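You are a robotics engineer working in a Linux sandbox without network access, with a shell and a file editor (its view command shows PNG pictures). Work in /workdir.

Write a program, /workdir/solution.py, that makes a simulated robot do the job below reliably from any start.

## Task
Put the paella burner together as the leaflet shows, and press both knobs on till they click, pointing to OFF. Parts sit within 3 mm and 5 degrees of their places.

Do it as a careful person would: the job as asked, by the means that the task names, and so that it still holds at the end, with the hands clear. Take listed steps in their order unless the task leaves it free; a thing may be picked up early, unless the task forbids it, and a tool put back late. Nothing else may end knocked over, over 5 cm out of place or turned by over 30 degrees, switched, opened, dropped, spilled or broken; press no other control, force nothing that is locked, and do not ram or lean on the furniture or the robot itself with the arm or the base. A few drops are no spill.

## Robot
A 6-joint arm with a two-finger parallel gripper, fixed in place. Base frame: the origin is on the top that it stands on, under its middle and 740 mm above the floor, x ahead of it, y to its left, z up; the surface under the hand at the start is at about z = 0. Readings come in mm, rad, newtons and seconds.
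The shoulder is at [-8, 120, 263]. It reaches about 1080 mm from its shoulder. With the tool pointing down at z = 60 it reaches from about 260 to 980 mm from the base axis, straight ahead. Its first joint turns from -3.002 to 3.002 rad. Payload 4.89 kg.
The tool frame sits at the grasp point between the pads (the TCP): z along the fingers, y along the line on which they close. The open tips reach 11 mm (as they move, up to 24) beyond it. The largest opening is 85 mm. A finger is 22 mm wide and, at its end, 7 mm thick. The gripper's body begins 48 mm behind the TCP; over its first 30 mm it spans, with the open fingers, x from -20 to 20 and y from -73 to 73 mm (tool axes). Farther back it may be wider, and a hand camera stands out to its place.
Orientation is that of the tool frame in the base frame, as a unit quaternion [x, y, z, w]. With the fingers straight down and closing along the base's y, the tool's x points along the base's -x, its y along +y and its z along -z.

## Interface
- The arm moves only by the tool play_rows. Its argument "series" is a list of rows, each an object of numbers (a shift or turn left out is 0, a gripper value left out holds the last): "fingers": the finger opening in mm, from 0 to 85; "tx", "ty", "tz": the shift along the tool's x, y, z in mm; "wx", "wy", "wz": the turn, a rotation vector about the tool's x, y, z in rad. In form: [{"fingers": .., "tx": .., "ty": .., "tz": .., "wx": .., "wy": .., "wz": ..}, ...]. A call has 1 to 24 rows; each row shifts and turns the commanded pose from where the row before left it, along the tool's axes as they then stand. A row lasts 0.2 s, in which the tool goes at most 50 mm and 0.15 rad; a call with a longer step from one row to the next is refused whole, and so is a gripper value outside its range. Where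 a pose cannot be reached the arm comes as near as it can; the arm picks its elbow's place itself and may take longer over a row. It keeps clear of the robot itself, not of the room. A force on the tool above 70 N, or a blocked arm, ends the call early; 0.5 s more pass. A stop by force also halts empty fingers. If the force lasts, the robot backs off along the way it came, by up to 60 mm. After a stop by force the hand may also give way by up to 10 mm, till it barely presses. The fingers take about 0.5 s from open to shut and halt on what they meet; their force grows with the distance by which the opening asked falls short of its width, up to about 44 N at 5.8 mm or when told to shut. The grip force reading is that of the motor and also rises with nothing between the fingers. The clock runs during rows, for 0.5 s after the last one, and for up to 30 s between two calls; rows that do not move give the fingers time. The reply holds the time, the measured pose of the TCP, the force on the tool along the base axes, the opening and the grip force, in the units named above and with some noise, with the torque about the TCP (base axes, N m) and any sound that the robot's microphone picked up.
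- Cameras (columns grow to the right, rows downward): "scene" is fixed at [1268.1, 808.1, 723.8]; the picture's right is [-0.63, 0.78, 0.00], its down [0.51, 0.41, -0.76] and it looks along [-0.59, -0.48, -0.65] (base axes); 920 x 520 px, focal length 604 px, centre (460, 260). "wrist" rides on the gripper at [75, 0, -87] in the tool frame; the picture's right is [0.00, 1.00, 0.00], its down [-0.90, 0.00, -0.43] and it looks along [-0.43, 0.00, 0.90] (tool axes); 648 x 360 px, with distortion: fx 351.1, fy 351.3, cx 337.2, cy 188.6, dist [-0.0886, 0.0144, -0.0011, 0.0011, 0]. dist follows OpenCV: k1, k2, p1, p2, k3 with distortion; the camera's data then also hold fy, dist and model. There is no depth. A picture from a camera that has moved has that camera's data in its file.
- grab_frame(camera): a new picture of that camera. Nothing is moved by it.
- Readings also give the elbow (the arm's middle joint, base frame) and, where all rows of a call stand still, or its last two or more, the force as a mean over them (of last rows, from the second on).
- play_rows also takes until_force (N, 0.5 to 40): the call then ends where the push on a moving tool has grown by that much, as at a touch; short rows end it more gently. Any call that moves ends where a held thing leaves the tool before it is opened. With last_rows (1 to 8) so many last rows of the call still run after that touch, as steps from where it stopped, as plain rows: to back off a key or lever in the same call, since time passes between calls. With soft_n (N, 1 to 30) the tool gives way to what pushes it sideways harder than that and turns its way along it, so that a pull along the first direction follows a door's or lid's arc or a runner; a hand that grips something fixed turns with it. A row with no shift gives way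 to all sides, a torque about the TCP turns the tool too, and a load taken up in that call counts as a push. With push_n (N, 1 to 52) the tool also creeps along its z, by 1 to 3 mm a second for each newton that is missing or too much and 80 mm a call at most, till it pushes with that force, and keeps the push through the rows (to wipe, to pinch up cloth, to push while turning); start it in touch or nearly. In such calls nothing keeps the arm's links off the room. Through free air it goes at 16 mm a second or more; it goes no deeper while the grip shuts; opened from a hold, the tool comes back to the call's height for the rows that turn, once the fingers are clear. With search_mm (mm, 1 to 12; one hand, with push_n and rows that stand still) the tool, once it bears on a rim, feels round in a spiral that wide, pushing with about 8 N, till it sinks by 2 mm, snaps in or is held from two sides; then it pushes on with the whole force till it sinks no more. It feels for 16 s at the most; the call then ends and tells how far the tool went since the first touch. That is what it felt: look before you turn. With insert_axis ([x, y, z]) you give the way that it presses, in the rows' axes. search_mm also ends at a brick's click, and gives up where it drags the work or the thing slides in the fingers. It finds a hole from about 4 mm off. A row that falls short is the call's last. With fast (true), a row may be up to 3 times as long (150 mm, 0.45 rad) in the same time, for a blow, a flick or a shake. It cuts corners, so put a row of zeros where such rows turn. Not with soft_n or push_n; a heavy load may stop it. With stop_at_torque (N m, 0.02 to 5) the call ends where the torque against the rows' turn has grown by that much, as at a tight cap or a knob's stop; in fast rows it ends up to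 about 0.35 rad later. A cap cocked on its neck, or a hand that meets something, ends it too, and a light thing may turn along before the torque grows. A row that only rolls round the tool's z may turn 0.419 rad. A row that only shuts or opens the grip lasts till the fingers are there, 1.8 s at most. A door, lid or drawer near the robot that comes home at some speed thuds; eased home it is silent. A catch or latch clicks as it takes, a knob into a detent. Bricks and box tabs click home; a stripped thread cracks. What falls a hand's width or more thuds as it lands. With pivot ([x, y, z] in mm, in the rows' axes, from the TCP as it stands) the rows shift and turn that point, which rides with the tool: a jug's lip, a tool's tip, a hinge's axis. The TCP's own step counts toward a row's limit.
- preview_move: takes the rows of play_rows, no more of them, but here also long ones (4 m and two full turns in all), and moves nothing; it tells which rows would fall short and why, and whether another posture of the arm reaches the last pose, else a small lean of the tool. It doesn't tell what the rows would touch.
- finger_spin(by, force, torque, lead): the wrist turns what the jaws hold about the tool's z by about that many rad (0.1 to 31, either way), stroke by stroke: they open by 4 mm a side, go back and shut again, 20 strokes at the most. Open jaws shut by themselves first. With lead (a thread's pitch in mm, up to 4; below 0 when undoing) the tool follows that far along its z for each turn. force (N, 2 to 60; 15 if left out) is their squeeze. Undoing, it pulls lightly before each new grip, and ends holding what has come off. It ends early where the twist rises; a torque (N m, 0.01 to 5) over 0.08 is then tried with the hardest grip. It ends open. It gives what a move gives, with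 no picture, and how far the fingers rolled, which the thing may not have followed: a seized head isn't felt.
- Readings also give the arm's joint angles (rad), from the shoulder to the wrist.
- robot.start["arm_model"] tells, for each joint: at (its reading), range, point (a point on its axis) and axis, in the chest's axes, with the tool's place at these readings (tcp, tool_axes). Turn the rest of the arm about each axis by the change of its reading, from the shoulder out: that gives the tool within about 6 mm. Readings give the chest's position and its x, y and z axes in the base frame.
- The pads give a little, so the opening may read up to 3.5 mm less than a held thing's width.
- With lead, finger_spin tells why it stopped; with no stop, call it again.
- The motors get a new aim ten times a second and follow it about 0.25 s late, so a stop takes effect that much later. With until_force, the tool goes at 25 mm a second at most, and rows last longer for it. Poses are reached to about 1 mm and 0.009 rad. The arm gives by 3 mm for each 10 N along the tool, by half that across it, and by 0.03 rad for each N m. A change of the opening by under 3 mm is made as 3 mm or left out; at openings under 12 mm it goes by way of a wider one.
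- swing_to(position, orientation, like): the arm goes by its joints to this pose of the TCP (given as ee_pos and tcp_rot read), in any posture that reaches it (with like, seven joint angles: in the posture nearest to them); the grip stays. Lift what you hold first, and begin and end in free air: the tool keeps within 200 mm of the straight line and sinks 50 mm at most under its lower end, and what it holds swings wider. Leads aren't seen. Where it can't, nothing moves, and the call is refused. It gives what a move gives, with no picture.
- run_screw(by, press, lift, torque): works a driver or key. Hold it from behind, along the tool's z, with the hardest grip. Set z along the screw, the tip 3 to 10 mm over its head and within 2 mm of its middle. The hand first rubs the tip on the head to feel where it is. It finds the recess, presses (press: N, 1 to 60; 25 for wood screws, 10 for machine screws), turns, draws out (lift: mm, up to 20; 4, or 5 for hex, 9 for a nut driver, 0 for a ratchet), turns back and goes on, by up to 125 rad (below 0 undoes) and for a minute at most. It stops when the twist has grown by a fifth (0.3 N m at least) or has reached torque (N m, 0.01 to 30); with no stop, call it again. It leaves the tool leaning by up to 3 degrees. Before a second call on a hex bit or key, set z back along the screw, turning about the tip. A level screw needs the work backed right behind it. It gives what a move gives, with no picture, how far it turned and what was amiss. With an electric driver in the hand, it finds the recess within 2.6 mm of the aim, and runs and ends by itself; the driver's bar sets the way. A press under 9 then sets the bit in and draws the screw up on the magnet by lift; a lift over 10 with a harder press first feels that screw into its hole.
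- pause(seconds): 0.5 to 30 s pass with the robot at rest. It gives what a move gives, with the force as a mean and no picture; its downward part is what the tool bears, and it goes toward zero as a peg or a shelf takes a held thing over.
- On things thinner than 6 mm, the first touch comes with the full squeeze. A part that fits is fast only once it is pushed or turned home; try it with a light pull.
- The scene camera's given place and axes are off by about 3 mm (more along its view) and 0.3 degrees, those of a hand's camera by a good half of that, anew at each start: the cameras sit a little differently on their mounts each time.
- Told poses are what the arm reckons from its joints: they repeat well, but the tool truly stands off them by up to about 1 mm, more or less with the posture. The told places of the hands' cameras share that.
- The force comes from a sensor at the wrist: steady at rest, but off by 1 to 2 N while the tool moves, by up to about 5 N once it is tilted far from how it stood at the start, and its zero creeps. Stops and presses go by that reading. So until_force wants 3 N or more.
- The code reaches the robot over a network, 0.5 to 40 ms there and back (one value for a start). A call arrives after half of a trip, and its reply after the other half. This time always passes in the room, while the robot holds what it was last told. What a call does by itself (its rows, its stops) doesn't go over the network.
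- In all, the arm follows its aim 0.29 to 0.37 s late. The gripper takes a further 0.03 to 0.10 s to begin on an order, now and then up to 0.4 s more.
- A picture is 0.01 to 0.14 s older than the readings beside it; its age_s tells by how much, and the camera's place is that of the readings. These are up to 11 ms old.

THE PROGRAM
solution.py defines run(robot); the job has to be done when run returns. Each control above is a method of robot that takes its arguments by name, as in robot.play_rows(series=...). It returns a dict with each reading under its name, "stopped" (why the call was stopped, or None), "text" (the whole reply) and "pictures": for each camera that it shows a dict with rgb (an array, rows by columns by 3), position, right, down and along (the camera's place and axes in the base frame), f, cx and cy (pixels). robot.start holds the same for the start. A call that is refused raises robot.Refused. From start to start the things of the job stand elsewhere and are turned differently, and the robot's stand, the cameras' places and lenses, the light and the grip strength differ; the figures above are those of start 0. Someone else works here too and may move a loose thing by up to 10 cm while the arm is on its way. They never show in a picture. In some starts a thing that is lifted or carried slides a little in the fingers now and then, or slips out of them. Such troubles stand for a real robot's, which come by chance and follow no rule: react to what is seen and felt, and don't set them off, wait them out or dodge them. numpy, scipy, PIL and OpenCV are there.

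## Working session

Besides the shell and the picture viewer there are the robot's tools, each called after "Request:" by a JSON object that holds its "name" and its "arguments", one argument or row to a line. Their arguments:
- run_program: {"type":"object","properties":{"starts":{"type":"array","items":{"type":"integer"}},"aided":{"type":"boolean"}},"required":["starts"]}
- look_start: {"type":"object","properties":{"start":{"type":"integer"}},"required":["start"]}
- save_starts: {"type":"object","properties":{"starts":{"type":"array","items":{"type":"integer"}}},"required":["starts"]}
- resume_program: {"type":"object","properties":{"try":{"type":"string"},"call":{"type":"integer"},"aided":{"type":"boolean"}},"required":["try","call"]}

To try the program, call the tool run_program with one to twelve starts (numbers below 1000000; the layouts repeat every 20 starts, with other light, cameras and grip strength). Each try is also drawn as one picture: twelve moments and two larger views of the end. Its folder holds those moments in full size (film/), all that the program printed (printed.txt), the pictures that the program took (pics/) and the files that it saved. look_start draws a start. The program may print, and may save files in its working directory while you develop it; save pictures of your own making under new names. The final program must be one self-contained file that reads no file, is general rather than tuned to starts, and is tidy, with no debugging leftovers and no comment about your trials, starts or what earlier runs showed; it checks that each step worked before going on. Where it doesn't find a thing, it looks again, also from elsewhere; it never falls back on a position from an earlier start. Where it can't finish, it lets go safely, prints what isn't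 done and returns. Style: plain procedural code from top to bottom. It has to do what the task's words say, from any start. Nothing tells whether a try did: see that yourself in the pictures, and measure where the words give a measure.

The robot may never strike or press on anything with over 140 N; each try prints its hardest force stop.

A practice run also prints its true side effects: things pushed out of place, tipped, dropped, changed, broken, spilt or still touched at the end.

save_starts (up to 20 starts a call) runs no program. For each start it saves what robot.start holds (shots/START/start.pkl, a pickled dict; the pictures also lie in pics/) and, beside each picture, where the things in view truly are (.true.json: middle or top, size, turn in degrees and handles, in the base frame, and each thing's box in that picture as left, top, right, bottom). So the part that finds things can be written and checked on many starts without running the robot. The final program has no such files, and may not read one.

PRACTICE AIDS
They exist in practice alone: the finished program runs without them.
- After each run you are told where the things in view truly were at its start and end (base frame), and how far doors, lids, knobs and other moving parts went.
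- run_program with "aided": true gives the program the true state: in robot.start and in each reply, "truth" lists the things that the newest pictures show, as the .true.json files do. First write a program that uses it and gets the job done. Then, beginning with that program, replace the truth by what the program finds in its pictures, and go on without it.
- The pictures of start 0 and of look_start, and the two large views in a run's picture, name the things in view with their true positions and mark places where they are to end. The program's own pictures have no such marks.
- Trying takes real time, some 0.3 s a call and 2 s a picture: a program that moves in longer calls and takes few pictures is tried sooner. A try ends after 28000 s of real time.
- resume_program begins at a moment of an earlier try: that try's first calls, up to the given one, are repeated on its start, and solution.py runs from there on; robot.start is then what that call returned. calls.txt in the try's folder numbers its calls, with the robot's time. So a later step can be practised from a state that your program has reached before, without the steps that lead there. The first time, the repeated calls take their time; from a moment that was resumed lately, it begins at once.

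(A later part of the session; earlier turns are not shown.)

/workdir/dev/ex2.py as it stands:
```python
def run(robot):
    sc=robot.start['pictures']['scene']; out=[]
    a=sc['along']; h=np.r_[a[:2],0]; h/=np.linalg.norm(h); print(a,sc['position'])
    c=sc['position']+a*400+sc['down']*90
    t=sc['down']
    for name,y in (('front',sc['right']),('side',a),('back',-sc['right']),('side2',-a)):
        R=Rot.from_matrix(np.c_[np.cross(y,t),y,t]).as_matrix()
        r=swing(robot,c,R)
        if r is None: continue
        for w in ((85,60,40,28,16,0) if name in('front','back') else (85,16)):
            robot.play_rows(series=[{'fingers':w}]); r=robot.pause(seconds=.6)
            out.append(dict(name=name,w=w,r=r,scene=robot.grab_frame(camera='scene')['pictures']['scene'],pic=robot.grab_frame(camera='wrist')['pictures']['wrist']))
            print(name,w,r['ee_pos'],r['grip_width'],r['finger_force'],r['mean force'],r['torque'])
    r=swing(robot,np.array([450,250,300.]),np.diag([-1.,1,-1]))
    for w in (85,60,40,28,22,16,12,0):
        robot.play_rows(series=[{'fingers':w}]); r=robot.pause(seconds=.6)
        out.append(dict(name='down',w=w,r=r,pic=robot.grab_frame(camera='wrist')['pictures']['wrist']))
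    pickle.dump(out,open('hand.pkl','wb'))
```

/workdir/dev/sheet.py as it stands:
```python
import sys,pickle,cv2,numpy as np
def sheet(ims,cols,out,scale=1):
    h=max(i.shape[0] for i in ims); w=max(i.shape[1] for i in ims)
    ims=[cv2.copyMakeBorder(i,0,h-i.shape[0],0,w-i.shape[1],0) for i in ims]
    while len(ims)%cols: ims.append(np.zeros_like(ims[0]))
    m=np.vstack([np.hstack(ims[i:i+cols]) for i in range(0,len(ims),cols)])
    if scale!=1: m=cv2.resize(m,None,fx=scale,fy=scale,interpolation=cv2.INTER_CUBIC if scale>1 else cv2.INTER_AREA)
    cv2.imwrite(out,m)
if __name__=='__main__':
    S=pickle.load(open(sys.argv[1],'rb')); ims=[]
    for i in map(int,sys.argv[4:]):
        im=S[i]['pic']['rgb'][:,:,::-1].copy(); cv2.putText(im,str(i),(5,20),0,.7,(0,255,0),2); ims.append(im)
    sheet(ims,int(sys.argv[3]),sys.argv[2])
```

View /tmp/a.png

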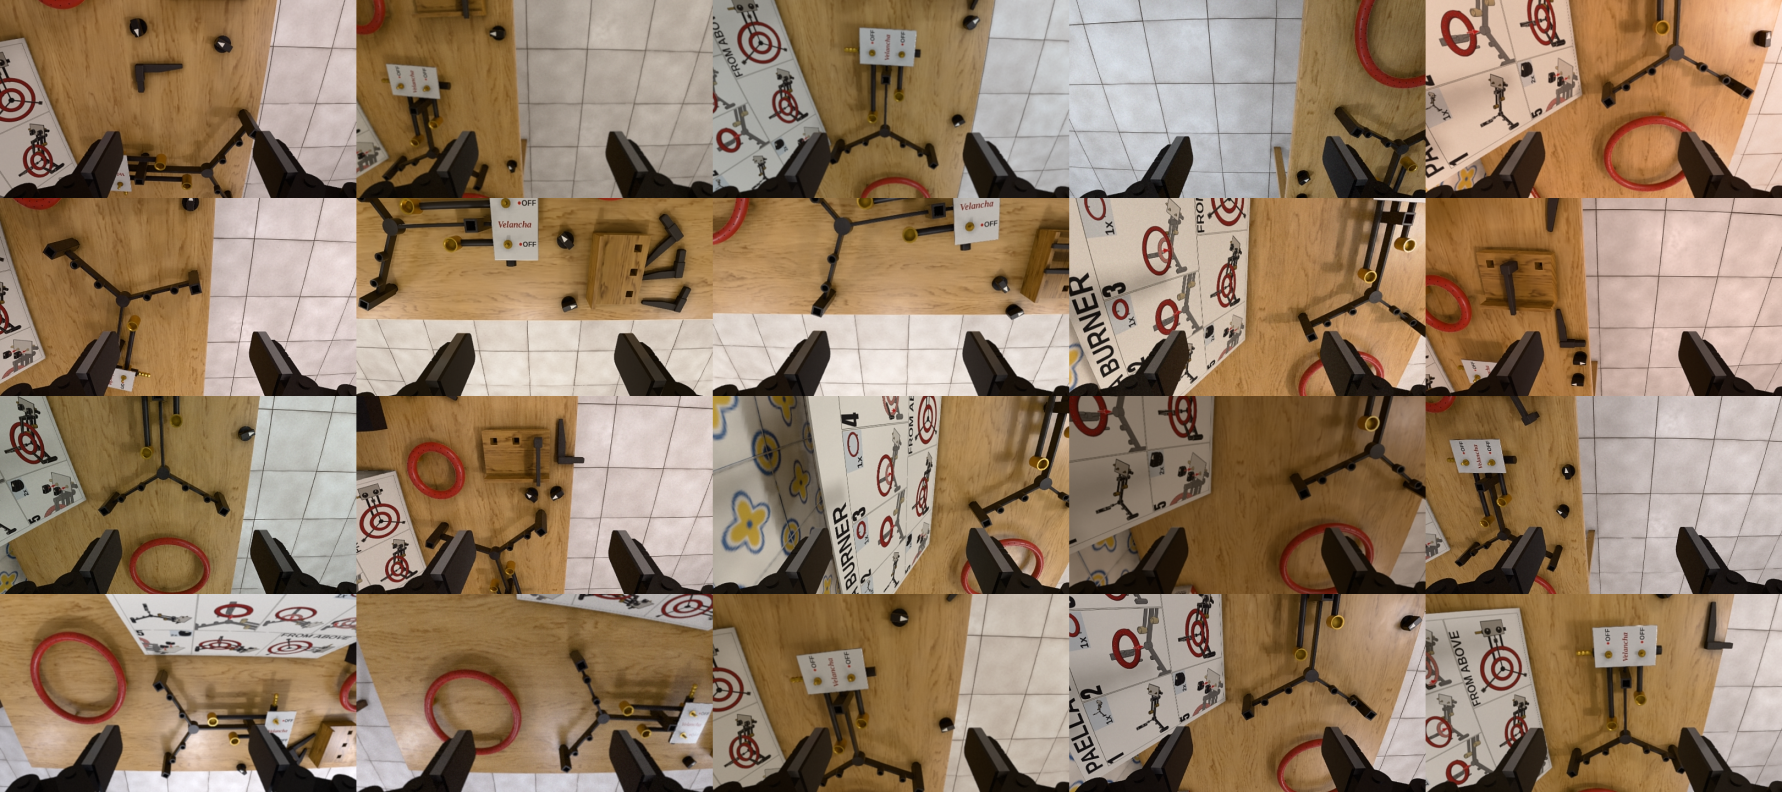

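```bash
mkdir -p /workdir/src; cd /workdir/src; cat > p1_models.py <<'EOF'
"""Assemble the paella burner: small ring, large ring, three pan supports, two knobs.

Parts are found by fitting solid models to the edges in calibrated pictures. Grips and
paths are checked against these models, parts are set in under force control, and each
step is confirmed by looking at the result. Units are mm, rad and N; poses are 4x4 matrices.
"""
import cv2
import numpy as np
from scipy.ndimage import gaussian_filter1d
from scipy.spatial import ConvexHull, cKDTree
from scipy.spatial.transform import Rotation

# ---------------------------------------------------------------- geometry

X, Y, Z = np.eye(3)
DEG = np.pi / 180
norm = np.linalg.norm
inv = np.linalg.inv


def turn(vector):
    return Rotation.from_rotvec(vector).as_matrix()


def rotvec(matrix):
    return Rotation.from_matrix(matrix[:3, :3]).as_rotvec()


def pose(position=(0, 0, 0), rotation=np.eye(3)):
    T = np.eye(4)
    T[:3, :3], T[:3, 3] = rotation, position
    return T


def flat_pose(x, y, z, yaw):
    return pose((x, y, z), turn(Z * yaw))


def apply(T, points):
    return np.asarray(points, float) @ T[:3, :3].T + T[:3, 3]


def raised(T, height):
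    return pose(Z * height) @ T


def heading(vector):
    return np.arctan2(vector[1], vector[0])


def wrap(angle, period=2 * np.pi):
    return (angle + period / 2) % period - period / 2


def unit(vectors):
    return vectors / norm(vectors, axis=-1, keepdims=True)


def gap(A, B):
    """Distance and angle between two poses."""
    return norm(A[:3, 3] - B[:3, 3]), norm(rotvec(inv(A) @ B))


def blend(A, B, share):
    return pose(A[:3, 3] + share * (B[:3, 3] - A[:3, 3]), A[:3, :3] @ turn(share * rotvec(inv(A) @ B)))


# ---------------------------------------------------------------- models: lists of convex solids

def box(x0, x1, y0, y1, z0, z1):
    return np.array([(x, y, z) for x in (x0, x1) for y in (y0, y1) for z in (z0, z1)], float)


def bevelled(x0, x1, y0, y1, z0, z1, c):
    return np.vstack([box(x0, x1, y0 + c, y1 - c, z0 + c, z1 - c), box(x0 + c, x1 - c, y0, y1, z0 + c, z1 - c),
                      box(x0 + c, x1 - c, y0 + c, y1 - c, z0, z1)])


def circle(radius, count, phase=0.0):
    angles = (np.arange(count) + phase) * 2 * np.pi / count
    return radius * np.c_[np.cos(angles), np.sin(angles), np.zeros(count)]


def rod(start, end, radius, sides=20):
    start, end = np.array(start, float), np.array(end, float)
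    rim = circle(radius * (1 + (np.pi / sides) ** 2 / 3), sides) @ np.linalg.svd([end - start])[2][[1, 2, 0]]
    return np.vstack([start + rim, end + rim])


def upright(x, y, z0, z1, radius):
    return rod((x, y, z0), (x, y, z1), radius)


def solid(paint, *corners):
    corners = np.vstack(corners)
    return {"paint": paint, "corners": corners, "planes": np.unique(ConvexHull(corners).equations.round(5), axis=0)}


def placed(solids, T):
    back = inv(T)
    return [{"paint": s["paint"], "corners": apply(T, s["corners"]), "planes": s["planes"] @ back} for s in solids]


def skin(solids, spacing):
    """Points all over the surface of some solids."""
    points = []
    for s in solids:
        for a, b, c in s["corners"][ConvexHull(s["corners"]).simplices]:
            n = int(max(norm(b - a), norm(c - a), norm(c - b)) / spacing) + 1
            i, j = np.triu_indices(n + 1)
            points.append(a + np.outer(i / n, b - a) + np.outer(1 - j / n, c - a))
    points = np.vstack(points)
    return points[np.unique(np.round(points / spacing), axis=0, return_index=True)[1]]


def frame_solids():
    """Origin on the table under the hub, x towards the valve plate and its OFF marks."""
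    solids = [solid("black", upright(0, 0, 34, 55, 14)), solid("white", box(176.5, 247.2, -55.5, 55.5, 65, 66)),
              solid("black", rod((200, -70, 44), (200, 64, 44), 9)), solid("dull", rod((200, 64, 44), (200, 97, 44), 5))]
    for k in range(3):
        spoke = [bevelled(140, 160, -10, 10, 4, 85, 0.4), upright(150, 0, 0, 5, 10.3), box(0, 150 if k else 195, -3, 3, 36, 53)]
        spoke += [upright(r, 0, 52, 67, 8) for r in (55, 110) if k]
        solids += placed([solid("black", c) for c in spoke], flat_pose(0, 0, 0, k * 120 * DEG))
    for x, y in (SPIGOT["small ring"], SPIGOT["large ring"]):
        solids += [solid("brass", upright(x, y, 40, 67, 12)), solid("black", rod((x, y, 46), (190, y, 46), 5.9)),
                   solid("brass", upright(200, y, 65, 68, 7)), solid("brass", upright(200, y, 66, 80, 3)),
                   solid("dull", box(189, 211, y - 9, y + 9, 33, 60))]
    return solids


def ring_solids(name, pieces=48):
    """Origin at the level of the legs' tips; the axes are those of the frame when the ring is on it."""
    radius = RADIUS[name]
    section = circle(9.15, 16)[:, [0, 2, 1]] + (radius * (1 + (np.pi / pieces) ** 2 / 3), 0, 30)
    piece = [solid("red", section, section @ turn(Z * 2 * np.pi / pieces).T)]
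    solids = [placed(piece, flat_pose(0, 0, 0, 2 * np.pi * k / pieces))[0] for k in range(pieces)]
    solids += [solid("dull", upright(x, y, 0, 23, 4)) for x, y, _ in circle(radius, 3)[1:]]
    return solids + [solid("dull", upright(*SPIGOT[name], 0, 23, 8))]


def support_solids():
    """Origin in the middle of the shoulder, the peg down, the arm along x."""
    return [solid("black", bevelled(-8, 8, -8, 8, 0, 34, 1.2)),
            solid("black", bevelled(-6.1, 6.1, -6.1, 6.1, -22, 2, 0.5), box(-4.5, 4.5, -4.5, 4.5, -24, -23)),
            solid("black", bevelled(0, 41, -4, 4, 18.2, 34, 0.6), bevelled(82, 85, -4, 4, 26.2, 34, 0.6))]


def knob_solids():
    """Origin in the middle of the underside, the pointer along x."""
    pointer = np.array([(1.6, -4.8, 24), (1.6, 4.8, 24), (15, 0, 24)])
    return [solid("black", rod((0, 0, 0), (0, 0, 6), 16, 32)), solid("black", bevelled(-15.1, 15.1, -6.2, 6.2, 5, 24, 0.5)),
            solid("white", pointer, pointer + 0.1 * Z)]


def leaflet_solids():
    """Origin in the middle of the lower edge, y towards the wall."""
    return [solid("white", box(-210, 210, 0, 3, 0, 4), box(-210, 210, 141, 144, 263, 267)),
            solid("dull", box(-210, 210, 3, 193, 0, 3), box(-210, 210, 141, 144, 258, 262))]


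RADIUS = {"small ring": 55.0, "large ring": 110.0}
SPIGOT = {"small ring": (46.1, 30.0), "large ring": (105.8, -30.0)}
FLAME_HOLES = {"small ring": 23, "large ring": 46}
SOLIDS = {"frame": frame_solids(), "small ring": ring_solids("small ring"), "large ring": ring_solids("large ring"),
          "support": support_solids(), "knob": knob_solids(), "leaflet": leaflet_solids(),
          "holder": [solid("dull", box(-50, 50, -68, 68, 0, 30)), solid("dull", box(42, 50, -68, 68, 30, 54))],
          "rice box": [solid("dull", box(-62, 62, -38, 38, 0, 185))],
          "wall": [solid("dull", box(-900, 900, 0, 1, 0, 900))],
          "stand": [solid("dull", box(-118, 152, -215, 143, 68, 101)), solid("dull", upright(0, 0, 0, 70, 105)),
                    solid("dull", upright(-88, -172, 100, 900, 36))]}
SPACING = {"leaflet": 12, "wall": 30, "stand": 10, "rice box": 10}
SKIN = {kind: skin(solids, SPACING.get(kind, 3)) for kind, solids in SOLIDS.items()}

# Where each kind of part belongs, in the frame's axes, and how deep it goes in.
SEATS = {"small ring": [pose((0, 0, 46))], "large ring": [pose((0, 0, 46))],
         "support": [flat_pose(*p[:2], 85, heading(-p)) for p in circle(150, 3)],
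         "knob": [pose((200, y, 68)) for y in (-30, 30)]}
DEPTH = {"small ring": 21.0, "large ring": 21.0, "support": 24.0, "knob": 12.0}


def fingertip(opening):
    """How far the fingertips reach beyond the TCP."""
    return 10.5 + 0.93 * (np.sqrt(57.15 ** 2 - (opening / 2 - 4.9) ** 2) - 43.04)


def finger_solids(opening, swell=0.0):
    tip, face, s = fingertip(opening), opening / 2, swell
    finger = [solid("hand", box(-11 - s, 11 + s, face - s, face + 7 + s, tip - 38, tip + s)),
              solid("hand", box(-9 - s, 9 + s, face + 1, face + 13 + s, tip - 45, tip - 6 + s)),
              solid("hand", box(-15 - s, 15 + s, face + 1 - s, face + 28 + s, tip - 52, tip - 38 + s),
                    box(-20, 20, 5, 64 + opening / 8.5 + s, -96, -62))]
    return finger + placed(finger, flat_pose(0, 0, 0, np.pi))


HAND_BODY = [solid("hand", c) for c in (box(-17, 17, -46, 46, -105, -48), rod((0, 0, -295), (0, 0, -103), 40, 10),
                                        box(-54, -30, -16, 16, -123, -85), box(63, 99, -16, 16, -120, -85),
                                        box(38, 70, -8, 8, -128, -104))]
CAMERA = pose((75, 0, -86.5), np.array([Y, unit(np.array([-0.9025, 0, -0.4307])), unit(np.array([-0.4307, 0, 0.9025]))]).T)

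# ---------------------------------------------------------------- the arm

SHOULDER = np.array([60.0, 0.0, 263.0])
UPPER_ARM, FOREARM, WRIST_OFFSET, WRIST_LINK, HAND_LENGTH = 425.0, 392.2, 134.0, 100.0, 242.0
JOINT_MIN = np.array([-2.9, -1.6, 0.25, -1.1, 0.3, -2.98])
JOINT_MAX = np.array([2.9, 1.9, 2.78, 4.7, 2.84, 2.98])


def arm_at(q):
    """Tool pose and the line through the arm's joints, from the base out."""
    out, side = turn(Z * q[0]).T[:2]
    elbow = SHOULDER + UPPER_ARM * (np.sin(q[1]) * out + np.cos(q[1]) * Z)
    wrist = elbow + FOREARM * (np.sin(q[1] + q[2]) * out + np.cos(q[1] + q[2]) * Z)
    pitch = q[1] + q[2] - q[3]
    link = np.cos(pitch) * out - np.sin(pitch) * Z
    z = np.cos(q[4]) * side - np.sin(q[4]) * (np.sin(pitch) * out + np.cos(pitch) * Z)
    x = -np.cos(q[5]) * link - np.sin(q[5]) * np.cross(z, link)
    hand = wrist + WRIST_OFFSET * side + WRIST_LINK * link
    line = [SHOULDER - 160 * Z, SHOULDER, SHOULDER + 138 * side, elbow + 138 * side, elbow, wrist,
            wrist + WRIST_OFFSET * side, hand]
    return pose(hand + HAND_LENGTH * z, np.c_[x, np.cross(z, x), z]), np.array(line)


def joints_for(T):
    """Elbow-up joint angles for a tool pose, or None where it is out of reach."""
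    x, z = T[:3, 0], T[:3, 2]
    hand = T[:3, 3] - HAND_LENGTH * z - SHOULDER
    if norm(hand[:2]) < WRIST_OFFSET + 40:
        return None
    base = wrap(heading(hand) - np.arcsin(WRIST_OFFSET / norm(hand[:2])))
    out, side = turn(Z * base).T[:2]
    pitch = np.arctan2(-z @ out, -z[2])
    link = np.cos(pitch) * out - np.sin(pitch) * Z
    a, b = (hand - WRIST_LINK * link) @ out, (hand - WRIST_LINK * link)[2]
    elbow = np.arccos(np.clip((a * a + b * b - UPPER_ARM ** 2 - FOREARM ** 2) / (2 * UPPER_ARM * FOREARM), -1, 1))
    lift = np.arctan2(a, b) - np.arctan2(FOREARM * np.sin(elbow), UPPER_ARM + FOREARM * np.cos(elbow))
    q = np.array([base, lift, elbow, wrap(lift + elbow - pitch - 1.8) + 1.8, np.arccos(np.clip(z @ side, -1, 1)),
                  np.arctan2(-x @ np.cross(z, link), -x @ link)])
    return q if (q > JOINT_MIN).all() and (q < JOINT_MAX).all() else None


EOF
cat > p2_vision.py <<'EOF'
# ---------------------------------------------------------------- pictures

PAINTS = {"table": (180, 130, 70), "black": (40, 35, 35), "white": (200, 200, 200), "brass": (160, 110, 0),
          "red": (150, 35, 30), "dull": (np.nan,) * 3, "hand": (np.nan,) * 3}


def make_view(picture, hidden_by=()):
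    """A picture with its camera's pose and lens, and the solids of the hand that stand in front of it."""
    axes = Rotation.from_matrix(np.c_[picture["right"], picture["down"], picture["along"]]).as_matrix()
    lens = np.array([[picture["f"], 0, picture["cx"]], [0, picture.get("fy", picture["f"]), picture["cy"]], [0, 0, 1]])
    return {"rgb": picture["rgb"], "T": pose(picture["position"], axes), "lens": lens,
            "dist": np.array(picture.get("dist", np.zeros(5)), float), "hand": list(hidden_by), "maps": {}}


def project(view, points):
    p = apply(inv(view["T"]), points)
    x, y = np.clip(np.moveaxis(p[..., :2] / np.maximum(p[..., 2:], 1), -1, 0), -1.6, 1.6)
    k1, k2, p1, p2, k3 = view["dist"]
    r = x * x + y * y
    scale = 1 + r * (k1 + r * (k2 + r * k3))
    bent = np.stack([x * scale + 2 * p1 * x * y + p2 * (r + 2 * x * x), y * scale + p1 * (r + 2 * y * y) + 2 * p2 * x * y], -1)
    return np.where(p[..., 2:] > 1, bent * np.diag(view["lens"])[:2] + view["lens"][:2, 2], -1e3)


def rays(view, pixels):
    flat = cv2.undistortPoints(pixels.reshape(-1, 1, 2), view["lens"], view["dist"])[:, 0]
    return unit(np.c_[flat, np.ones(len(flat))] @ view["T"][:3, :3].T)


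def in_picture(view, pixels, margin=4):
    return ((pixels > margin) & (pixels < np.array(view["rgb"].shape[1::-1]) - 1 - margin)).all(-1)


def sample(image, pixels, method=cv2.INTER_LINEAR):
    return cv2.remap(image, pixels.astype(np.float32), None, method)


def first_hit(solids, origin, directions):
    """For each ray, the number of the first solid that it meets (-1 for none) and how far that is."""
    far, which = np.full(len(directions), np.inf), np.full(len(directions), -1)
    for k, s in enumerate(solids):
        middle = s["corners"].mean(0)
        near = np.flatnonzero(norm(middle - origin) ** 2 - (directions @ (middle - origin)) ** 2
                              < ((s["corners"] - middle) ** 2).sum(1).max())
        if len(near):
            slope = directions[near] @ s["planes"][:, :3].T + 1e-12
            t = -(s["planes"] @ np.r_[origin, 1]) / slope
            enter, leave = np.where(slope < 0, t, 0).max(1), np.where(slope > 0, t, np.inf).min(1)
            hit = (enter < leave) & (enter < far[near])
            far[near[hit]], which[near[hit]] = enter[hit], k
    return which, far


def in_sight(view, points, solids, slack=1.0):
    offset = points - view["T"][:3, 3]
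    far = first_hit(solids + view["hand"], view["T"][:3, 3], unit(offset))[1]
    return (far > norm(offset, axis=1) - slack) & in_picture(view, project(view, points))


def uncovered(view, solids):
    """A picture that is 1 where neither the hand nor one of the solids is seen."""
    mask = np.ones(view["rgb"].shape[:2], np.float32)
    for s in list(solids) + view["hand"]:
        corners = s["corners"]
        points = np.vstack([a + np.linspace(0, 1, 9)[:, None, None] * (corners - a) for a in corners[::1 + len(corners) // 9]])
        local = apply(inv(view["T"]), points.reshape(-1, 3))
        ahead = (np.abs(local[:, :2]) < 1.55 * local[:, 2:]).all(1)
        if ahead.sum() > 2:
            pixels = project(view, points.reshape(-1, 3)[ahead])
            cv2.fillConvexPoly(mask, cv2.convexHull(pixels.round().astype(np.int32)), 0)
    return cv2.erode(mask, np.ones((3, 3)))


def ramp(value, low, high):
    return np.clip((value - low) / (high - low), 0, 1)


def colour_maps(view):
    """How much each pixel looks like each material (-1 to 1), judged against the wood in the same picture."""
    if not view["maps"]:
        rgb = cv2.GaussianBlur(view["rgb"].astype(np.float32), (0, 0), 0.7)
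        level = np.log(rgb + 8)
        redness, warmth, light = level[..., 0] - level[..., 1], level[..., 0] - level[..., 2], rgb[..., 0]
        wood = (warmth > 0.5) & (redness > 0.1) & (redness < 0.5) & (light > 50)
        usual = [np.median(m[wood]) for m in (redness, warmth, light)] if wood.sum() > 2000 else (0.28, 0.82, 140)
        redness, warmth = redness - usual[0], warmth - usual[1]
        span = 2 * int(np.clip(22 * view["lens"][0, 0] / view["T"][2, 3], 7, 70)) + 1
        around = cv2.morphologyEx(light, cv2.MORPH_CLOSE, np.ones((span, span)))
        shade = light / np.clip(around, 0.6 * usual[2], 1.25 * usual[2])
        grey, lit = ramp(warmth, -0.25, -0.42), ramp(light / usual[2], 0.4, 0.6)
        red = ramp(redness, 0.25, 0.5) * ramp(light, 20, 40)
        maps = {"red": red, "white": grey * lit, "brass": ramp(warmth, 0.5, 1.1) * lit * (1 - red),
                "wood": (1 - grey) * ramp(np.abs(redness), 0.25, 0.15) * ramp(light / usual[2], 0.3, 0.45),
                "dark": ramp(shade - 0.2 * grey, 0.68, 0.48) * (1 - red)}
        view["maps"] = {name: (2 * m - 1).astype(np.float32) for name, m in maps.items()}
    return view["maps"]


# ---------------------------------------------------------------- coarse search

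def marks(material, weight, points):
    """Template entries: the material is expected at these points, or not if the weight is negative."""
    return [(material, weight / len(points), p) for p in np.array(points, float)]


def grid(xs, ys, zs):
    return np.array([(x, y, z) for x in xs for y in ys for z in zs], float)


def search(views, templates, area, cell, yaws, known=(), count=1, apart=30):
    """The best (score, template number, pose) of templates that stand somewhere in an area of the table."""
    reach = int(max(norm(p[:2]) for template in templates for _, _, p in template) / cell) + 2
    low = np.min(area, 0)[:2]
    nx, ny = ((np.max(area, 0)[:2] - low) / cell).astype(int) + 1
    floor = np.stack(np.meshgrid(low[0] + cell * np.arange(-reach, nx + reach), low[1] + cell * np.arange(-reach, ny + reach), 0.0), -1)[:, :, 0]
    masks = [uncovered(view, known) for view in views]
    layers = {}
    for material, z in {(m, 6 * round(p[2] / 6)) for template in templates for m, _, p in template}:
        total, weight = 0, 0
        for view, mask in zip(views, masks):
            pixels = project(view, floor + z * Z)
            total, weight = total + sample(colour_maps(view)[material] * mask, pixels), weight + sample(mask, pixels)
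        layers[material, z] = cv2.GaussianBlur(total / np.maximum(weight, 1), (0, 0), 0.6)
    found = []
    for number, template in enumerate(templates):
        best, best_yaw = np.full((ny, nx), -9, np.float32), np.zeros((ny, nx))
        for yaw in yaws:
            score = np.zeros((ny, nx), np.float32)
            shifts = np.round(np.array([p for _, _, p in template]) @ turn(Z * yaw).T / cell).astype(int) + reach
            for (material, weight, p), (i, j, _) in zip(template, shifts):
                cv2.scaleAdd(layers[material, 6 * round(p[2] / 6)][j:j + ny, i:i + nx], weight, score, score)
            best_yaw[score > best] = yaw
            best = np.maximum(best, score)
        for _ in range(count):
            j, i = np.unravel_index(best.argmax(), best.shape)
            found.append((float(best[j, i]), number, flat_pose(low[0] + cell * i, low[1] + cell * j, 0, best_yaw[j, i])))
            cv2.circle(best, (int(i), int(j)), int(apart / cell), -9, -1)
    return sorted(found, key=lambda f: -f[0])


def every(degrees, span=360):
    return np.arange(0, span, degrees) * DEG


def around(point, reach):
    return np.array([point[:2] - reach, point[:2] + reach])


def border(x, y, z, step):
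    """Points along a rectangle with half sides x and y."""
    return np.vstack([grid(np.arange(-x, x + 1, step), (-y, y), [z]), grid((-x, x), np.arange(-y, y + 1, step), [z])])


def frame_template():
    spokes = [turn(Z * k * 120 * DEG).T for k in range(3)]
    return (marks("dark", 0.45, np.vstack([grid(range(15, 140, 15), [0], [48]) @ s for s in spokes]))
            + marks("dark", 0.15, np.vstack([grid([150], [0], (24, 72)) @ s for s in spokes]))
            + marks("dark", -0.15, np.vstack([grid(range(40, 140, 20), (-28, 28), [48]) @ s for s in spokes[1:]]))
            + marks("white", 0.25, grid((184, 212, 240), (-47, -15, 15, 47), [66])))


def leaflet_template():
    face = np.vstack([grid(range(-200, 201, 40), [3], [6]), [(x, 0.537 * z, z) for x in (-202, 202) for z in (30, 60, 120, 180, 240)]])
    return (marks("white", 0.5, face) + marks("wood", 0.3, grid(range(-200, 201, 40), [-10], [0]))
            + marks("wood", 0.2, grid((-222, 222), (-6, 2), [0])))


TABLE = (marks("wood", 0.6, np.vstack([border(635, 335, 0, 50), border(400, 150, 0, 100)]))
         + marks("wood", -0.4, border(670, 370, 0, 50)))
RICE_BOX = (marks("white", 0.45, grid((-45, 0, 45), (-20, 20), [180])) + marks("wood", -0.35, grid((-45, 0, 45), (-20, 20), (12, 60, 120)))
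            + marks("wood", 0.2, border(100, 75, 0, 25)))


# ---------------------------------------------------------------- fitting a model to edges

def outline(solids, others, view, step):
    """Points of the solids' contours that should show as edges, with their colour channel and polarity."""
    to_camera, points, along, owner = inv(view["T"]), [], [], []
    for k, s in enumerate(solids):
        local = apply(to_camera, s["corners"])
        if s["paint"] == "dull" or local[:, 2].min() < 30:
            continue
        flat = local[:, :2] / local[:, 2:] * view["lens"][0, 0]
        a = cv2.convexHull(flat.astype(np.float32), returnPoints=False)[:, 0]
        b = np.roll(a, -1)
        ends = np.r_[0, np.cumsum(norm(flat[b] - flat[a], axis=1))]
        run = np.arange(step / 2, ends[-1], step)
        j = np.searchsorted(ends, run) - 1
        edge = s["corners"][b[j]] - s["corners"][a[j]]
        points.append(s["corners"][a[j]] + edge * ((run - ends[j]) / np.diff(ends)[j])[:, None])
        along.append(unit(edge))
        owner.append(np.full(len(j), k))
    if not points:
        return None
    points, along, owner = map(np.concatenate, (points, along, owner))
    pixels = project(view, points)
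    keep = in_picture(view, pixels)
    if keep.sum() < 5:
        return None
    points, along, owner, pixels = points[keep], along[keep], owner[keep], pixels[keep]
    normal = unit(project(view, points + 0.1 * along) - pixels)[:, ::-1] * (1, -1)
    scene = solids + others + view["hand"]
    colours = np.array([PAINTS[s["paint"]] for s in scene] + [PAINTS["table"]], float)
    probes = np.vstack([pixels + shift * normal for shift in (-2, -0.3, 0.5, 2.5)])
    deep, inner, outer, far = first_hit(scene, view["T"][:3, 3], rays(view, probes))[0].reshape(4, -1)
    contrast = np.nan_to_num(colours[outer] - colours[owner])
    channel = np.abs(contrast).argmax(1)
    contrast = contrast[np.arange(len(owner)), channel]
    keep = ((inner == owner) & (colours[deep] == colours[owner]).all(1) & (colours[far] == colours[outer]).all(1)
            & (np.abs(contrast) > 65))
    return [a[keep] for a in (points, pixels, normal, channel, np.sign(contrast))] if keep.sum() >= 5 else None


def edge_offsets(view, pixels, normal, channel, sign, reach):
    """How far along each normal the picture's edge lies, and whether there is one."""
    steps = np.arange(-reach - 1.5, reach + 1.51, 0.5)
    line, rgb = pixels[:, None] + steps[:, None] * normal[:, None], view["rgb"].astype(np.float32)
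    profile = sum(sample(rgb, line + side * normal[:, None, ::-1] * (1, -1), cv2.INTER_CUBIC) for side in (-1, 0, 1)) / 3
    rows = np.arange(len(pixels))
    slope = gaussian_filter1d(profile[rows, :, channel], 1.3, axis=1, order=1, mode="nearest") * 2 * sign[:, None]
    j = (slope * np.exp(-0.5 * (steps / (reach + 1)) ** 2))[:, 3:-3].argmax(1) + 3
    j = j + (slope[rows, j + 1] > slope[rows, j]) - (slope[rows, j - 1] > slope[rows, j])
    before, peak, after = slope[rows, j - 1], slope[rows, j], slope[rows, j + 1]
    offset = steps[j] + 0.25 * (before - after) / np.minimum(before - 2 * peak + after, -1e-6)
    return offset, (peak > 5) & (peak >= before) & (peak >= after)


LOOSE = np.array([8, 8, 8, 0.15, 0.15, 0.15])
ON_TABLE = np.array([8, 8, 0.3, 0.001, 0.001, 0.15])


def fit(kind, T, views, others=(), sigma=LOOSE, axes=None, reaches=(6, 4, 3, 2, 1.5), calibrate=False):
    """Move a model until its contours lie on the edges in the views.

    sigma tells how far it may shift and turn about the given axes (its own by default).
    Returns the pose, the share of the contour that is confirmed, and the camera's mounting error.
    """
    axes = T if axes is None else axes
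    state = np.zeros(13)
    stiffness = 1 / np.r_[sigma, np.repeat([1.5, 0.003] if calibrate else [1e-6, 1e-9], 3), 0.3] ** 2
    result, mount, share = T, np.eye(4), 0.0
    for reach in reaches:
        solids, slopes, errors, expected = placed(SOLIDS[kind], result), [], [], 0
        for view in views:
            view = dict(view, T=view["T"] @ mount)
            contour = outline(solids, list(others), view, 2.5)
            if contour is None:
                continue
            points, pixels, normal, _, sign = contour
            offset, seen = edge_offsets(view, *contour[1:], reach)
            g = np.stack([((project(view, points + 0.05 * e) - pixels) * normal).sum(1) / 0.05 for e in (X, Y, Z)], 1)
            columns = [side * v @ A[:3, :3] for side, A in ((1, axes), (-1, view["T"])) for v in (g, np.cross(points - A[:3, 3], g))]
            slopes.append(np.column_stack(columns + [sign])[seen])
            errors.append((state[12] * sign - offset)[seen])
            expected += len(points)
        if sum(map(len, errors)) < 15:
            return T, 0.0, mount
        slopes, errors, step = np.vstack(slopes), np.concatenate(errors), np.zeros(13)
        for _ in range(6):
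            weights = 1 / (1 + ((errors + slopes @ step) / (0.22 * reach)) ** 2)
            step = -np.linalg.solve(slopes.T @ (weights[:, None] * slopes) + np.diag(stiffness),
                                    slopes.T @ (weights * errors) + stiffness * state)
        share = float((np.abs(errors + slopes @ step) < 0.8).sum() / expected)
        state += step
        result = axes @ pose(state[:3], turn(state[3:6])) @ inv(axes) @ T
        mount = pose(state[6:9], turn(state[9:12]))
    return result, share, mount


EOF
cd ../dev; cat > load.py <<'EOF'
import glob, pickle, json, time
for f in sorted(glob.glob('/workdir/src/p[0-9]*.py')): exec(compile(open(f).read(),f,'exec'))
from sheet import sheet
np.set_printoptions(precision=2,suppress=True,linewidth=170)
def truth(i): return json.load(open(f'/workdir/shots/{i%20}/pics/000_scene.true.json'))['things']
def desc(T): return f"({T[0,3]:.1f},{T[1,3]:.1f},{T[2,3]:.1f}) ypr {Rotation.from_matrix(T[:3,:3]).as_euler('ZYX',degrees=True).round(1)}"
def overlay(view,things,k=1,gam=.8):
    im=cv2.resize((255*(view['rgb'][:,:,::-1]/255.)**gam).astype(np.uint8),None,fx=k,fy=k,interpolation=cv2.INTER_CUBIC)
    for kind,T in things:
        for s in placed(SOLIDS[kind],T):
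            if apply(inv(view['T']),s['corners'])[:,2].min()<20 or (s['paint']=='red' and False): continue
            px=(project(view,s['corners'])+.5)*k-.5
            if s['paint']=='red':
                for u in px[[0,8]]: cv2.circle(im,tuple(u.round().astype(int)),1,(0,255,0),-1)
            else: cv2.polylines(im,[cv2.convexHull((px*8).round().astype(np.int32))],True,(0,255,0),1,cv2.LINE_AA,3)
    return im
EOF
cat > t.py <<'EOF'
import time; t=time.time()
from load import *
print('load',time.time()-t,{k:len(v) for k,v in SKIN.items()})
ims=[]
for i in range(20):
    t=time.time()
    v=make_view(pickle.load(open(f'../shots/{i}/start.pkl','rb'))['pictures']['scene'])
    stand=SOLIDS['stand']
    s,_,T=search([v],[TABLE],around(np.zeros(2),700),12,every(2,180))[0]
    area=apply(T,border(650,350,0,650))
    s2,_,F=search([v],[frame_template()],area,5,every(3),stand)[0]
    s3,_,L=search([v],[leaflet_template()],area,6,every(2),stand)[0]
    F2,sh,_=fit('frame',F,[v],sigma=ON_TABLE)
    tr=[x for x in truth(i) if x['name']=='burner frame'][0]
    s4,_,B=search([v],[RICE_BOX],area,8,every(15,180),stand+placed(SOLIDS['leaflet'],L))[0]
    print(i,f'table {s:.2f}',T[:2,3],round(heading(T[:3,0])/DEG),f'frame {s2:.2f} {sh:.2f}',apply(F2,[80,0,0])[:2]-tr['centre'][:2],f'leaf {s3:.2f}',apply(L,[0,96,0])[:2],round(heading(L[:3,0])/DEG),[(x['centre'][:2],x['yaw']) for x in truth(i) if x['name']=='leaflet'],f'box {s4:.2f}',B[:2,3],round(time.time()-t,1))
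    im=overlay(v,[('leaflet',L),('rice box',B),('stand',np.eye(4))]); cv2.polylines(im,[project(v,apply(T,[(650,350,0),(650,-350,0),(-650,-350,0),(-650,350,0)])).astype(np.int32)],True,(255,0,0),2); ims.append(im)
sheet(ims,5,'/tmp/a.png',.42)
EOF
python3 t.py
```

```text
load 0.940324068069458 {'frame': 10939, 'small ring': 4011, 'large ring': 6618, 'support': 832, 'knob': 453, 'leaflet': 3133, 'holder': 5604, 'rice box': 914, 'wall': 1891, 'stand': 5355}
0 table 0.52 [548. 140.] 0 frame 0.90 0.88 [-2.08  4.41] leaf 0.95 [544.03 -65.47] -174 [] box 0.92 [1066.  -98.] 0.3
1 table 0.34 [536.  92.] 0 frame 0.85 0.93 [-1.47  8.75] leaf 0.72 [463.36 -95.07] -172 [] box 0.88 [1062. -154.] 0.3
2 table 0.37 [548.  80.] 0 frame 0.87 0.97 [ 2.41 -2.48] leaf 0.81 [1290.  138.] -90 [([494.0, -105.0], -169.0)] box 0.85 [330. -62.] 0.3
3 table 0.58 [548. -28.] 0 frame 0.90 0.97 [-2.07  2.43] leaf 0.92 [619.33 154.54] 10 [] box 0.84 [ 34. 238.] 0.3
4 table 0.43 [548.  80.] 0 frame 0.87 0.85 [-4.25 -0.89] leaf 0.85 [525.35 -83.94] -178 [([528.0, -79.0], -176.0)] box 0.78 [1050. -142.] 0.3
5 table 0.41 [548.  80.] 0 frame 0.90 0.96 [-1.28 -4.22] leaf 0.95 [ 470.65 -113.94] 178 [] box 0.92 [1066. -158.] 0.3
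6 table 0.53 [ 176. -388.] 90 frame 0.90 0.98 [-3.6   2.64] leaf 0.88 [  -5.77 -468.7 ] 94 [] box 0.90 [ -78. -918.] 0.3
7 table 0.33 [ 188. -460.] 90 frame 0.91 0.96 [10.48 -4.84] leaf 0.91 [  18. -492.] 90 [([8.0, -485.0], 90.0)] box 0.87 [ -66. -958.] 0.3
8 table 0.43 [548. 140.] 0 frame 0.92 0.97 [0.15 4.39] leaf 0.90 [524.65 -65.94] 178 [([520.0, -70.0], 177.0)] box 0.90 [1066. -114.] 0.3
9 table 0.53 [548.  92.] 0 frame 0.90 0.97 [1.53 2.43] leaf 0.85 [498. -60.] 180 [] box 0.92 [1066. -170.] 0.3
10 table 0.43 [548.  32.] 0 frame 0.94 0.98 [ 3.   -2.22] leaf 0.90 [ 490.67 -160.54] -170 [] box 0.82 [1066. -190.] 0.3
11 table 0.52 [548. 128.] 0 frame 0.92 0.95 [ 0.06 -5.54] leaf 0.90 [458.65 -41.94] 178 [] box 0.90 [1066. -134.] 0.3
12 table 0.39 [536.  92.] 0 frame 0.91 0.96 [-1.3   2.25] leaf 0.95 [ 618. -108.] 180 [([621.0, -108.0], 180.0)] box 0.89 [1070. -154.] 0.3
13 table 0.38 [536.  80.] 0 frame 0.88 0.96 [-2.94 -1.3 ] leaf 0.91 [ 502.64 -137.07] 172 [([497.0, -129.0], 173.0)] box 0.82 [1062. -142.] 0.3
14 table 0.42 [548.  80.] 0 frame 0.95 0.96 [-4.9  -3.23] leaf 0.89 [ 483.35 -107.94] -178 [] box 0.84 [1066. -158.] 0.3
15 table 0.43 [ 188. -460.] 90 frame 0.95 0.97 [-1.89  0.44] leaf 0.80 [  54. -438.] 90 [([61.0, -446.0], 89.0)] box 0.92 [ -74. -966.] 0.3
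16 table 0.42 [ 188. -412.] 90 frame 0.83 0.95 [ 3.76 -6.42] leaf 0.87 [ -11.07 -454.64] 82 [([-12.0, -445.0], 83.0)] box 0.90 [ -58. -926.] 0.3
17 table 0.25 [548.  92.] 0 frame 0.87 0.98 [1.6  5.75] leaf 0.93 [564.7  -95.77] -176 [] box 0.82 [ 234. -218.] 0.3
18 table 0.40 [548.  92.] 0 frame 0.95 0.96 [3.84 1.42] leaf 0.88 [474. -96.] 180 [([467.0, -91.0], 179.0)] box 0.90 [1074. -162.] 0.3
19 table 0.47 [560.  80.] 0 frame 0.92 0.96 [ 2.12 -5.47] leaf 0.76 [1296.  192.] -90 [([564.0, -79.0], -179.0)] box 0.88 [1078. -182.] 0.3
```

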